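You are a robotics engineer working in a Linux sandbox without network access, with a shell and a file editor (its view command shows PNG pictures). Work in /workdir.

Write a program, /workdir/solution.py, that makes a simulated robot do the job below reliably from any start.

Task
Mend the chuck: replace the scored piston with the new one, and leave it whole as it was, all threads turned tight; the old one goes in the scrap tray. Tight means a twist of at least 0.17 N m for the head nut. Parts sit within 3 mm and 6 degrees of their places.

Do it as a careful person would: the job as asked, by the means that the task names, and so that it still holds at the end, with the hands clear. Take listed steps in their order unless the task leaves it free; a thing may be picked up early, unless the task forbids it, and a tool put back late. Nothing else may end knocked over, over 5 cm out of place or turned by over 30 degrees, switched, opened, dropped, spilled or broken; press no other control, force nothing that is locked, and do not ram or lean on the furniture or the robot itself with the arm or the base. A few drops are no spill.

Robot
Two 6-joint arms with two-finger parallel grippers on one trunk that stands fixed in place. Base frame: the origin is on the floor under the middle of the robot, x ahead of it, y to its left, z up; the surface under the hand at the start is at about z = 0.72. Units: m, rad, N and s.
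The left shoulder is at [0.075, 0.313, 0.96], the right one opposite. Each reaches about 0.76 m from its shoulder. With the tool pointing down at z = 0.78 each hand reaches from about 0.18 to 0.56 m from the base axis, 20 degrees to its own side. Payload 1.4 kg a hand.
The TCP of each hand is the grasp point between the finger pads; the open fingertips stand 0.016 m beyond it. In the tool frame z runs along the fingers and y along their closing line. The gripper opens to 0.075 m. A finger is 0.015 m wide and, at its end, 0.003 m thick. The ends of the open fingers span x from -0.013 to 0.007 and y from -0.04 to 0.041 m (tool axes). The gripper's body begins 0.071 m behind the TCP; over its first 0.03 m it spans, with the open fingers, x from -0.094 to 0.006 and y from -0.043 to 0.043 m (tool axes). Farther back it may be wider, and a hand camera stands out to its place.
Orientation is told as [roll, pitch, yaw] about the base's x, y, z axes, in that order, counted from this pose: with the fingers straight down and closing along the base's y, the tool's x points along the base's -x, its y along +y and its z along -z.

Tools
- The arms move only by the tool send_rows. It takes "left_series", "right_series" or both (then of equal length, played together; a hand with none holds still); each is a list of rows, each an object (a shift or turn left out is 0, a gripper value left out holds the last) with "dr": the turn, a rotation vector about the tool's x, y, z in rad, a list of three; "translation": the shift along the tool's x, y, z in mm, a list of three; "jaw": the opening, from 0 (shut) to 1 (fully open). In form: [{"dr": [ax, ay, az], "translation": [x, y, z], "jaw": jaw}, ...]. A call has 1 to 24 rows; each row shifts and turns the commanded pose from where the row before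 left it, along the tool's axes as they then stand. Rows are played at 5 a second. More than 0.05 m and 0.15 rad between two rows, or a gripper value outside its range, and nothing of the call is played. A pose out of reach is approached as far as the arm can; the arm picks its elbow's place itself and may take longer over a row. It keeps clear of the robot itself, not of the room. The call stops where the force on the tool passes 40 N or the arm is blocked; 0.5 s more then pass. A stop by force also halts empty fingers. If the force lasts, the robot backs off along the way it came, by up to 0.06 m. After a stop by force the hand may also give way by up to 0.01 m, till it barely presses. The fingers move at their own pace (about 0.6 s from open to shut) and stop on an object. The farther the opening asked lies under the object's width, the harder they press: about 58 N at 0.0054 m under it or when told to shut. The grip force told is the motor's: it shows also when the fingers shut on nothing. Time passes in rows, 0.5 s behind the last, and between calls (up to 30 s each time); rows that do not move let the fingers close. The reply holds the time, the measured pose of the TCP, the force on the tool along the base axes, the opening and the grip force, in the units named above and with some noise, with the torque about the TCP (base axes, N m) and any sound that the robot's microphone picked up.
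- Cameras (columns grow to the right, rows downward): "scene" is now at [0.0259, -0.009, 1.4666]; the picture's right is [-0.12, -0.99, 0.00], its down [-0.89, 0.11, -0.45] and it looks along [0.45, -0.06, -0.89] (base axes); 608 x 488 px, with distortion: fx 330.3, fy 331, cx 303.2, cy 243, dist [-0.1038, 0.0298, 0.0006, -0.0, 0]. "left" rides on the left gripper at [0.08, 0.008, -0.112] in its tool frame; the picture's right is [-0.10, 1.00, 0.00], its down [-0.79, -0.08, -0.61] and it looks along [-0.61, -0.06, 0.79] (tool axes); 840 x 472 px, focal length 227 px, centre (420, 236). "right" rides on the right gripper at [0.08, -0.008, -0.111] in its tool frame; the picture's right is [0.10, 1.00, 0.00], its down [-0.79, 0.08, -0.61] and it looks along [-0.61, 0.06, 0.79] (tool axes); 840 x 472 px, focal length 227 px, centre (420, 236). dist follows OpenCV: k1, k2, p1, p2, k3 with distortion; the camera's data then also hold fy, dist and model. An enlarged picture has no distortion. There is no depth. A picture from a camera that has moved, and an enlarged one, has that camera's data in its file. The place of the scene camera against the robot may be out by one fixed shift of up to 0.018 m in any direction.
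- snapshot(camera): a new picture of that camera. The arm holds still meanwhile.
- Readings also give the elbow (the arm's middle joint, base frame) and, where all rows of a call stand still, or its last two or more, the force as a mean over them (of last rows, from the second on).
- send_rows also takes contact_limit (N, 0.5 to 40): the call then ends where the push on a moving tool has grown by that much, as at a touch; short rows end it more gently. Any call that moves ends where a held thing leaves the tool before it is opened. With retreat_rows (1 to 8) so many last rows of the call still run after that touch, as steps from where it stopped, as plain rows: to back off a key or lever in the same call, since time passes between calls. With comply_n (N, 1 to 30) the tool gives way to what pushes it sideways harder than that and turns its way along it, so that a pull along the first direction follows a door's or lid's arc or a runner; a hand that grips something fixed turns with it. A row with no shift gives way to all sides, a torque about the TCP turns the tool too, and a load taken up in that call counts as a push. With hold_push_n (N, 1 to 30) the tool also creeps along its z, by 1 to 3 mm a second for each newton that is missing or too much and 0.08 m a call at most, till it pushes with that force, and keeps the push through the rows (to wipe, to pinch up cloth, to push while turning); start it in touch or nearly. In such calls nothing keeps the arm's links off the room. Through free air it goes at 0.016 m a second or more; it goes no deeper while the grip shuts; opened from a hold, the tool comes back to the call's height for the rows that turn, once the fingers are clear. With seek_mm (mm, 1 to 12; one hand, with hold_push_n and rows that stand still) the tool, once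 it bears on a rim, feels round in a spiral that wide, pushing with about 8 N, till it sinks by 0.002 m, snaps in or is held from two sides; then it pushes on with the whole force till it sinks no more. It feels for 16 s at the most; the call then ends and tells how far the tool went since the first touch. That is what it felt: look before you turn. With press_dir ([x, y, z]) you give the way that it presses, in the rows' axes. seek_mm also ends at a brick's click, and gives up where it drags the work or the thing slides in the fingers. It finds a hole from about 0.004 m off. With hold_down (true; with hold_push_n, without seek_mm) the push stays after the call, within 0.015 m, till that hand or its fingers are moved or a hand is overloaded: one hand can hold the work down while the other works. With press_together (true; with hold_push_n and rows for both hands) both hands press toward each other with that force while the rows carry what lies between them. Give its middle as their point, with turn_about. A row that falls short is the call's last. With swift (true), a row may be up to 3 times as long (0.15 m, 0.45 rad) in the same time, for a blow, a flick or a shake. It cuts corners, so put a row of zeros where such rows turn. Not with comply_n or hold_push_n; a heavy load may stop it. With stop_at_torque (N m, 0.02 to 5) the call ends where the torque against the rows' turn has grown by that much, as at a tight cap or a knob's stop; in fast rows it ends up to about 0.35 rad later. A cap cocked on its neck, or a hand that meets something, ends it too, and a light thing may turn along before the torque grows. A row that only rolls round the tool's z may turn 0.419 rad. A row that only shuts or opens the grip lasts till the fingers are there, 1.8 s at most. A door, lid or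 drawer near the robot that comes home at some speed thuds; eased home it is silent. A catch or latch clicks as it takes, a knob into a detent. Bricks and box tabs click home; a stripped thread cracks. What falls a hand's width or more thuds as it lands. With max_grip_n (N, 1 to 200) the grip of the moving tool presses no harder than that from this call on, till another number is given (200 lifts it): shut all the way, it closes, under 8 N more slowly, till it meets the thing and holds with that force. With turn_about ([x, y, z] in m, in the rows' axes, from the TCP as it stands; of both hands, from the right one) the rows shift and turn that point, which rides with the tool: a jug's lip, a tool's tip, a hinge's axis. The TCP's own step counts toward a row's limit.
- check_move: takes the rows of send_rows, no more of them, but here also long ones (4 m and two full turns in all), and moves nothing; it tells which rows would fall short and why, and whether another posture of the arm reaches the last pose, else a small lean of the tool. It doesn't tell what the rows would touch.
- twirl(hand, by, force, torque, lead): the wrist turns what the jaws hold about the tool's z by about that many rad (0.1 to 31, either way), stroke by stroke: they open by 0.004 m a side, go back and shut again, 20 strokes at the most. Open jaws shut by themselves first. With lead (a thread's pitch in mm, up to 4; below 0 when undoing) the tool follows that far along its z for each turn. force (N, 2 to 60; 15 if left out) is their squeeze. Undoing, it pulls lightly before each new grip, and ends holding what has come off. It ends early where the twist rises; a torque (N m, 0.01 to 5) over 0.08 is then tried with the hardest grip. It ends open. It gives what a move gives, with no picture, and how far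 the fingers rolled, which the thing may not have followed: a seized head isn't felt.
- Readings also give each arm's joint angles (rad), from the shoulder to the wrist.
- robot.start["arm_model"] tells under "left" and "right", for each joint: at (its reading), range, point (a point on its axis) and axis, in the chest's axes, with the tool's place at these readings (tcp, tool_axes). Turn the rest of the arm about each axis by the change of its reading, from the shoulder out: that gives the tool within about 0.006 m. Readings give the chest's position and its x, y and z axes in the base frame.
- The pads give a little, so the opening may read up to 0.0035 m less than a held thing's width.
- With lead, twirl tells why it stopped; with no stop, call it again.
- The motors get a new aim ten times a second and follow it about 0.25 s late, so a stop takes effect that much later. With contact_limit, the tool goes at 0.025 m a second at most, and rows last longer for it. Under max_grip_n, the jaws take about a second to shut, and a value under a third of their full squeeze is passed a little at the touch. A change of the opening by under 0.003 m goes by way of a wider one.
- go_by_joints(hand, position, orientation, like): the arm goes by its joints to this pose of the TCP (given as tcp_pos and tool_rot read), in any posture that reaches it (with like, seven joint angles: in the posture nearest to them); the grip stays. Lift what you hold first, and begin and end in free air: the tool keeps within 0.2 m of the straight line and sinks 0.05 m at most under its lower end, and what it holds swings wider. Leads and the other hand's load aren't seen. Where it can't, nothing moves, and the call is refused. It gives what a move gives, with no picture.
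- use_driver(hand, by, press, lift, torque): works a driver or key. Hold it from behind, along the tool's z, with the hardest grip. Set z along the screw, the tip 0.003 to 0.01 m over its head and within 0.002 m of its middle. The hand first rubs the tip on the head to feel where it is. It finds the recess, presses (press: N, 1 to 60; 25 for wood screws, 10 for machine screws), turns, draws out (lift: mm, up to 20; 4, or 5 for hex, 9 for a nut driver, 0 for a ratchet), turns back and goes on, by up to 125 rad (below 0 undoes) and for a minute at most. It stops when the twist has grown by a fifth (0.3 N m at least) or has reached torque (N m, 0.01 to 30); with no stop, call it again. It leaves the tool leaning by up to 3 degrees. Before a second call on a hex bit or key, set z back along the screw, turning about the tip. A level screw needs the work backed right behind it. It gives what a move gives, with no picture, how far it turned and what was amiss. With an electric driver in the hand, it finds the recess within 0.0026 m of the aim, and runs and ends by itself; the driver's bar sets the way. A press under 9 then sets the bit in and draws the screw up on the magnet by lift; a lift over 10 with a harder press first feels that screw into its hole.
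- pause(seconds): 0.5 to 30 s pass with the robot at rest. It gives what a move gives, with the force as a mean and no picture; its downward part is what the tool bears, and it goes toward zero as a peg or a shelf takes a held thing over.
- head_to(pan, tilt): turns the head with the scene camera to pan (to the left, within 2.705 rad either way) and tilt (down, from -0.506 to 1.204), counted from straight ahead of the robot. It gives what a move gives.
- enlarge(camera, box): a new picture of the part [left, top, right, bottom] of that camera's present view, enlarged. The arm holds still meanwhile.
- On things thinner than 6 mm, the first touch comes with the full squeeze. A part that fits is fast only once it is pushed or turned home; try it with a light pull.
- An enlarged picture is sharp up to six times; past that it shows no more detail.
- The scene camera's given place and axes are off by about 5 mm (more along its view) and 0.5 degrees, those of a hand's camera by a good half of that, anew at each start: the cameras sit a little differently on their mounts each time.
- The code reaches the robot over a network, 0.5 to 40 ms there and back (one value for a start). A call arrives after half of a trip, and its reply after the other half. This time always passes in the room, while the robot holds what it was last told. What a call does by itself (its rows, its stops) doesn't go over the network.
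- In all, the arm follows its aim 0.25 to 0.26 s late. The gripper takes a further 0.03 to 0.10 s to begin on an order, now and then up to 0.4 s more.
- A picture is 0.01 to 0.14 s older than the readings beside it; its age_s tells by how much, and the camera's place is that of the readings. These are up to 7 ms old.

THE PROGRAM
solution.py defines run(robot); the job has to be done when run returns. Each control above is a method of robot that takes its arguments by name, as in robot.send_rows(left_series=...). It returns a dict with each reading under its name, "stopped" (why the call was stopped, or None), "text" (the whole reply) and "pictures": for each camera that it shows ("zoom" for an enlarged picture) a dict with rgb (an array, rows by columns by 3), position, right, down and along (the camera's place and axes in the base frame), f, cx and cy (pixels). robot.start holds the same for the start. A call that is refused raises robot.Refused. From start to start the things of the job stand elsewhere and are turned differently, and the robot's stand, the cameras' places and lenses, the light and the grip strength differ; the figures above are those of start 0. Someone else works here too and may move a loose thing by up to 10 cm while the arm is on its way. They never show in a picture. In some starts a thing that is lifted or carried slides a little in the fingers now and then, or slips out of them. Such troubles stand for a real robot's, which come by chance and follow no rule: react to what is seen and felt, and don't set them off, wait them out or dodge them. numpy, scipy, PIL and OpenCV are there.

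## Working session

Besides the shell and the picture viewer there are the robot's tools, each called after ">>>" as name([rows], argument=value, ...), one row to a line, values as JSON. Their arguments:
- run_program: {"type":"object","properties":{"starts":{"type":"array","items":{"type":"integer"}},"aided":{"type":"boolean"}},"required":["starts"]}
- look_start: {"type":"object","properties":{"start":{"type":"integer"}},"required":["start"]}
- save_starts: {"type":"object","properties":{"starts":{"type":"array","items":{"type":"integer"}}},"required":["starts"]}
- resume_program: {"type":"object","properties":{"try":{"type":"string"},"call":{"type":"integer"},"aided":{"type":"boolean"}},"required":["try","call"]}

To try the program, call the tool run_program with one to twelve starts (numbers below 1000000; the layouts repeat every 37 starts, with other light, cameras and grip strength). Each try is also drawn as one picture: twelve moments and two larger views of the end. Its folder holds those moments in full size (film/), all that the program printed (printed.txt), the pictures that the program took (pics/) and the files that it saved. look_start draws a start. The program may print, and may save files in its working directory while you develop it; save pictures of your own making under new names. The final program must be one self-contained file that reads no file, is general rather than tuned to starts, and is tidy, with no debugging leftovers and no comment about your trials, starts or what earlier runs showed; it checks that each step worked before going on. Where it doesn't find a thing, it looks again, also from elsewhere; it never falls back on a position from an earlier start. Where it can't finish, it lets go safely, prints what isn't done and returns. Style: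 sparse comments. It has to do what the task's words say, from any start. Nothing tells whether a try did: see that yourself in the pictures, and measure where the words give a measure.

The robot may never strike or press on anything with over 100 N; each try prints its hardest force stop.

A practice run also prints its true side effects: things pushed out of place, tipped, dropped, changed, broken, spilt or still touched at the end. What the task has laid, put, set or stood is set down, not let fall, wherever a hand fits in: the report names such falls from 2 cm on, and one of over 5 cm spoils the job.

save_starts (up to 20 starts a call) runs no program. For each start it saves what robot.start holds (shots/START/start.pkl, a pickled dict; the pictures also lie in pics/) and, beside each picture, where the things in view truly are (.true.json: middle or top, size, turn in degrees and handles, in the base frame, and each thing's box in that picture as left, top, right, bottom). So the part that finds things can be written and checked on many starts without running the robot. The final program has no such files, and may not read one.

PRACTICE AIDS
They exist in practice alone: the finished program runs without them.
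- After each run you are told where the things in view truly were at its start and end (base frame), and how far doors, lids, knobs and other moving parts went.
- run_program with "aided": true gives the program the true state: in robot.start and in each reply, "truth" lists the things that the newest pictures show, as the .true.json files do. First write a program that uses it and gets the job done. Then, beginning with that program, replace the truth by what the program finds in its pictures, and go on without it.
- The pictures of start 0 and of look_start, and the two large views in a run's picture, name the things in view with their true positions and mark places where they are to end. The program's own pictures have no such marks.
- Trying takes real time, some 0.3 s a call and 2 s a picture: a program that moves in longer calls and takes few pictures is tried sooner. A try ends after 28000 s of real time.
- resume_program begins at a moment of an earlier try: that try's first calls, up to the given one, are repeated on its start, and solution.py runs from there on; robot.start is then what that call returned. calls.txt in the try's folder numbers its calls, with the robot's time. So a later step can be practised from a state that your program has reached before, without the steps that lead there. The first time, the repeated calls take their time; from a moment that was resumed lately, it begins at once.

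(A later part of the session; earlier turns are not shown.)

View /workdir/runs/033_start186/film.png

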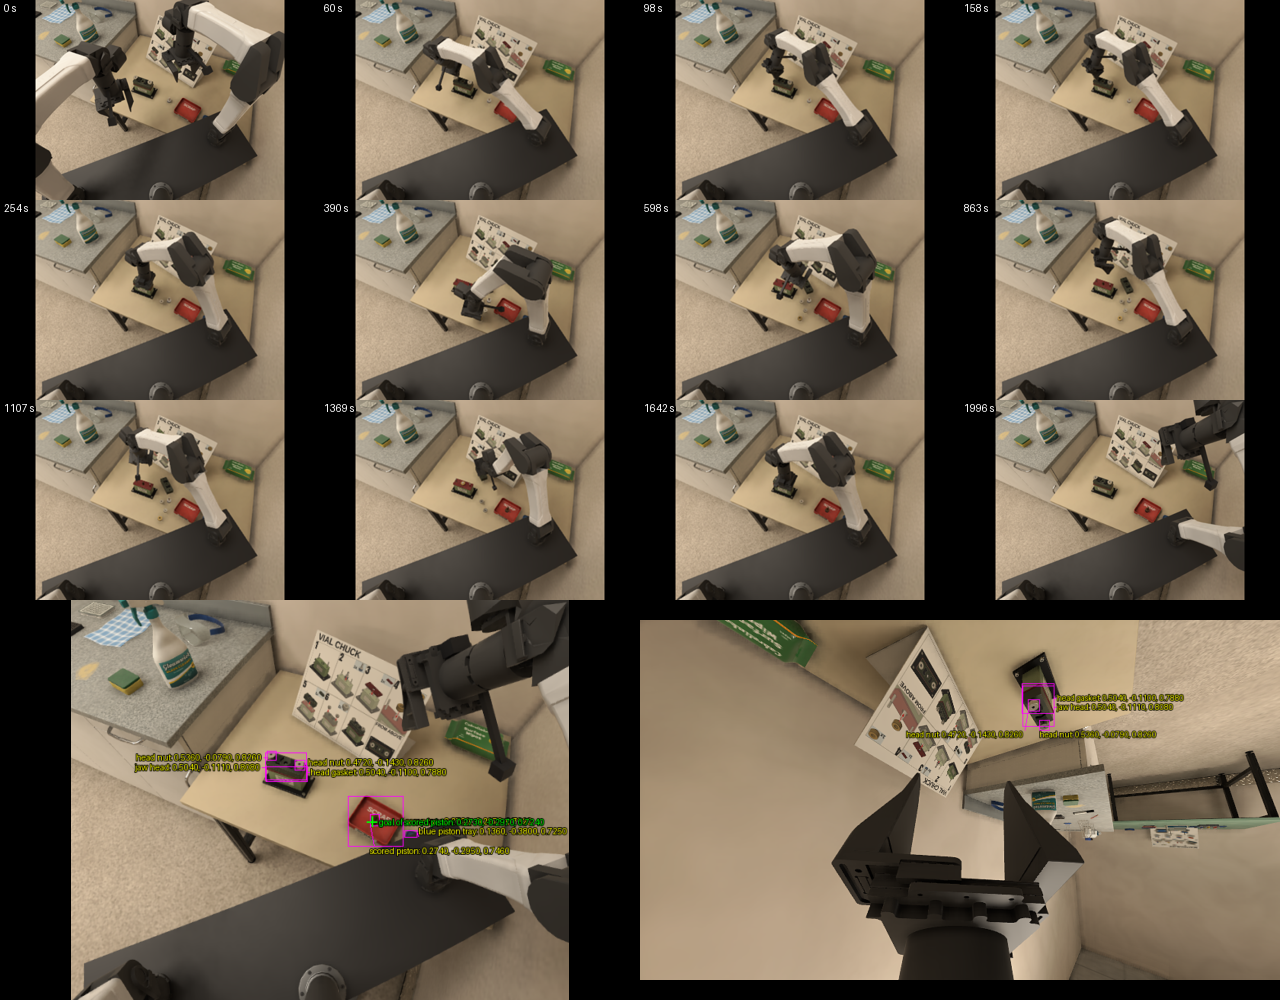

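View /workdir/runs/033_start777777/film.png

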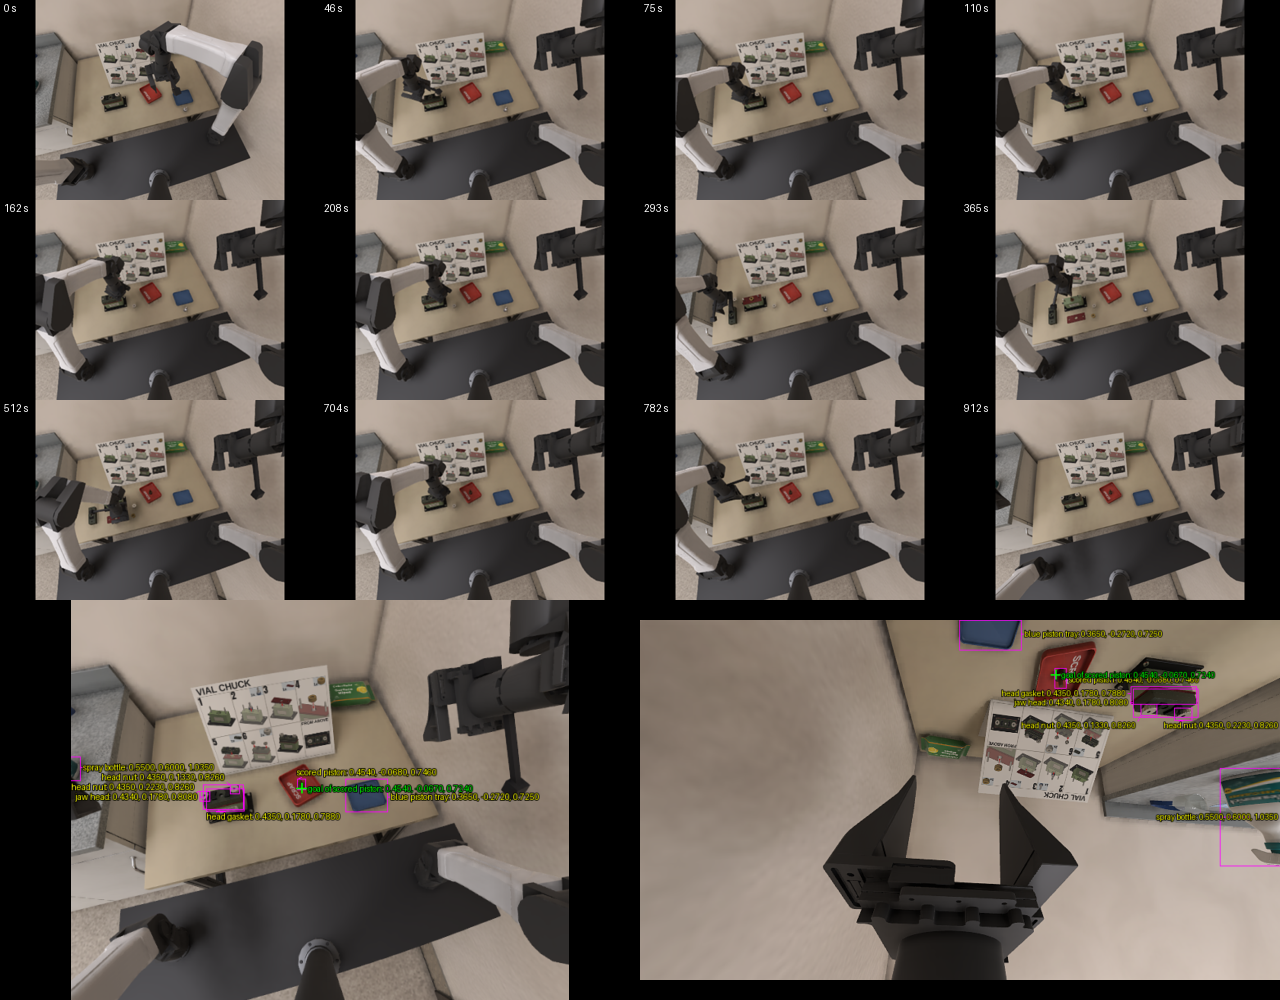

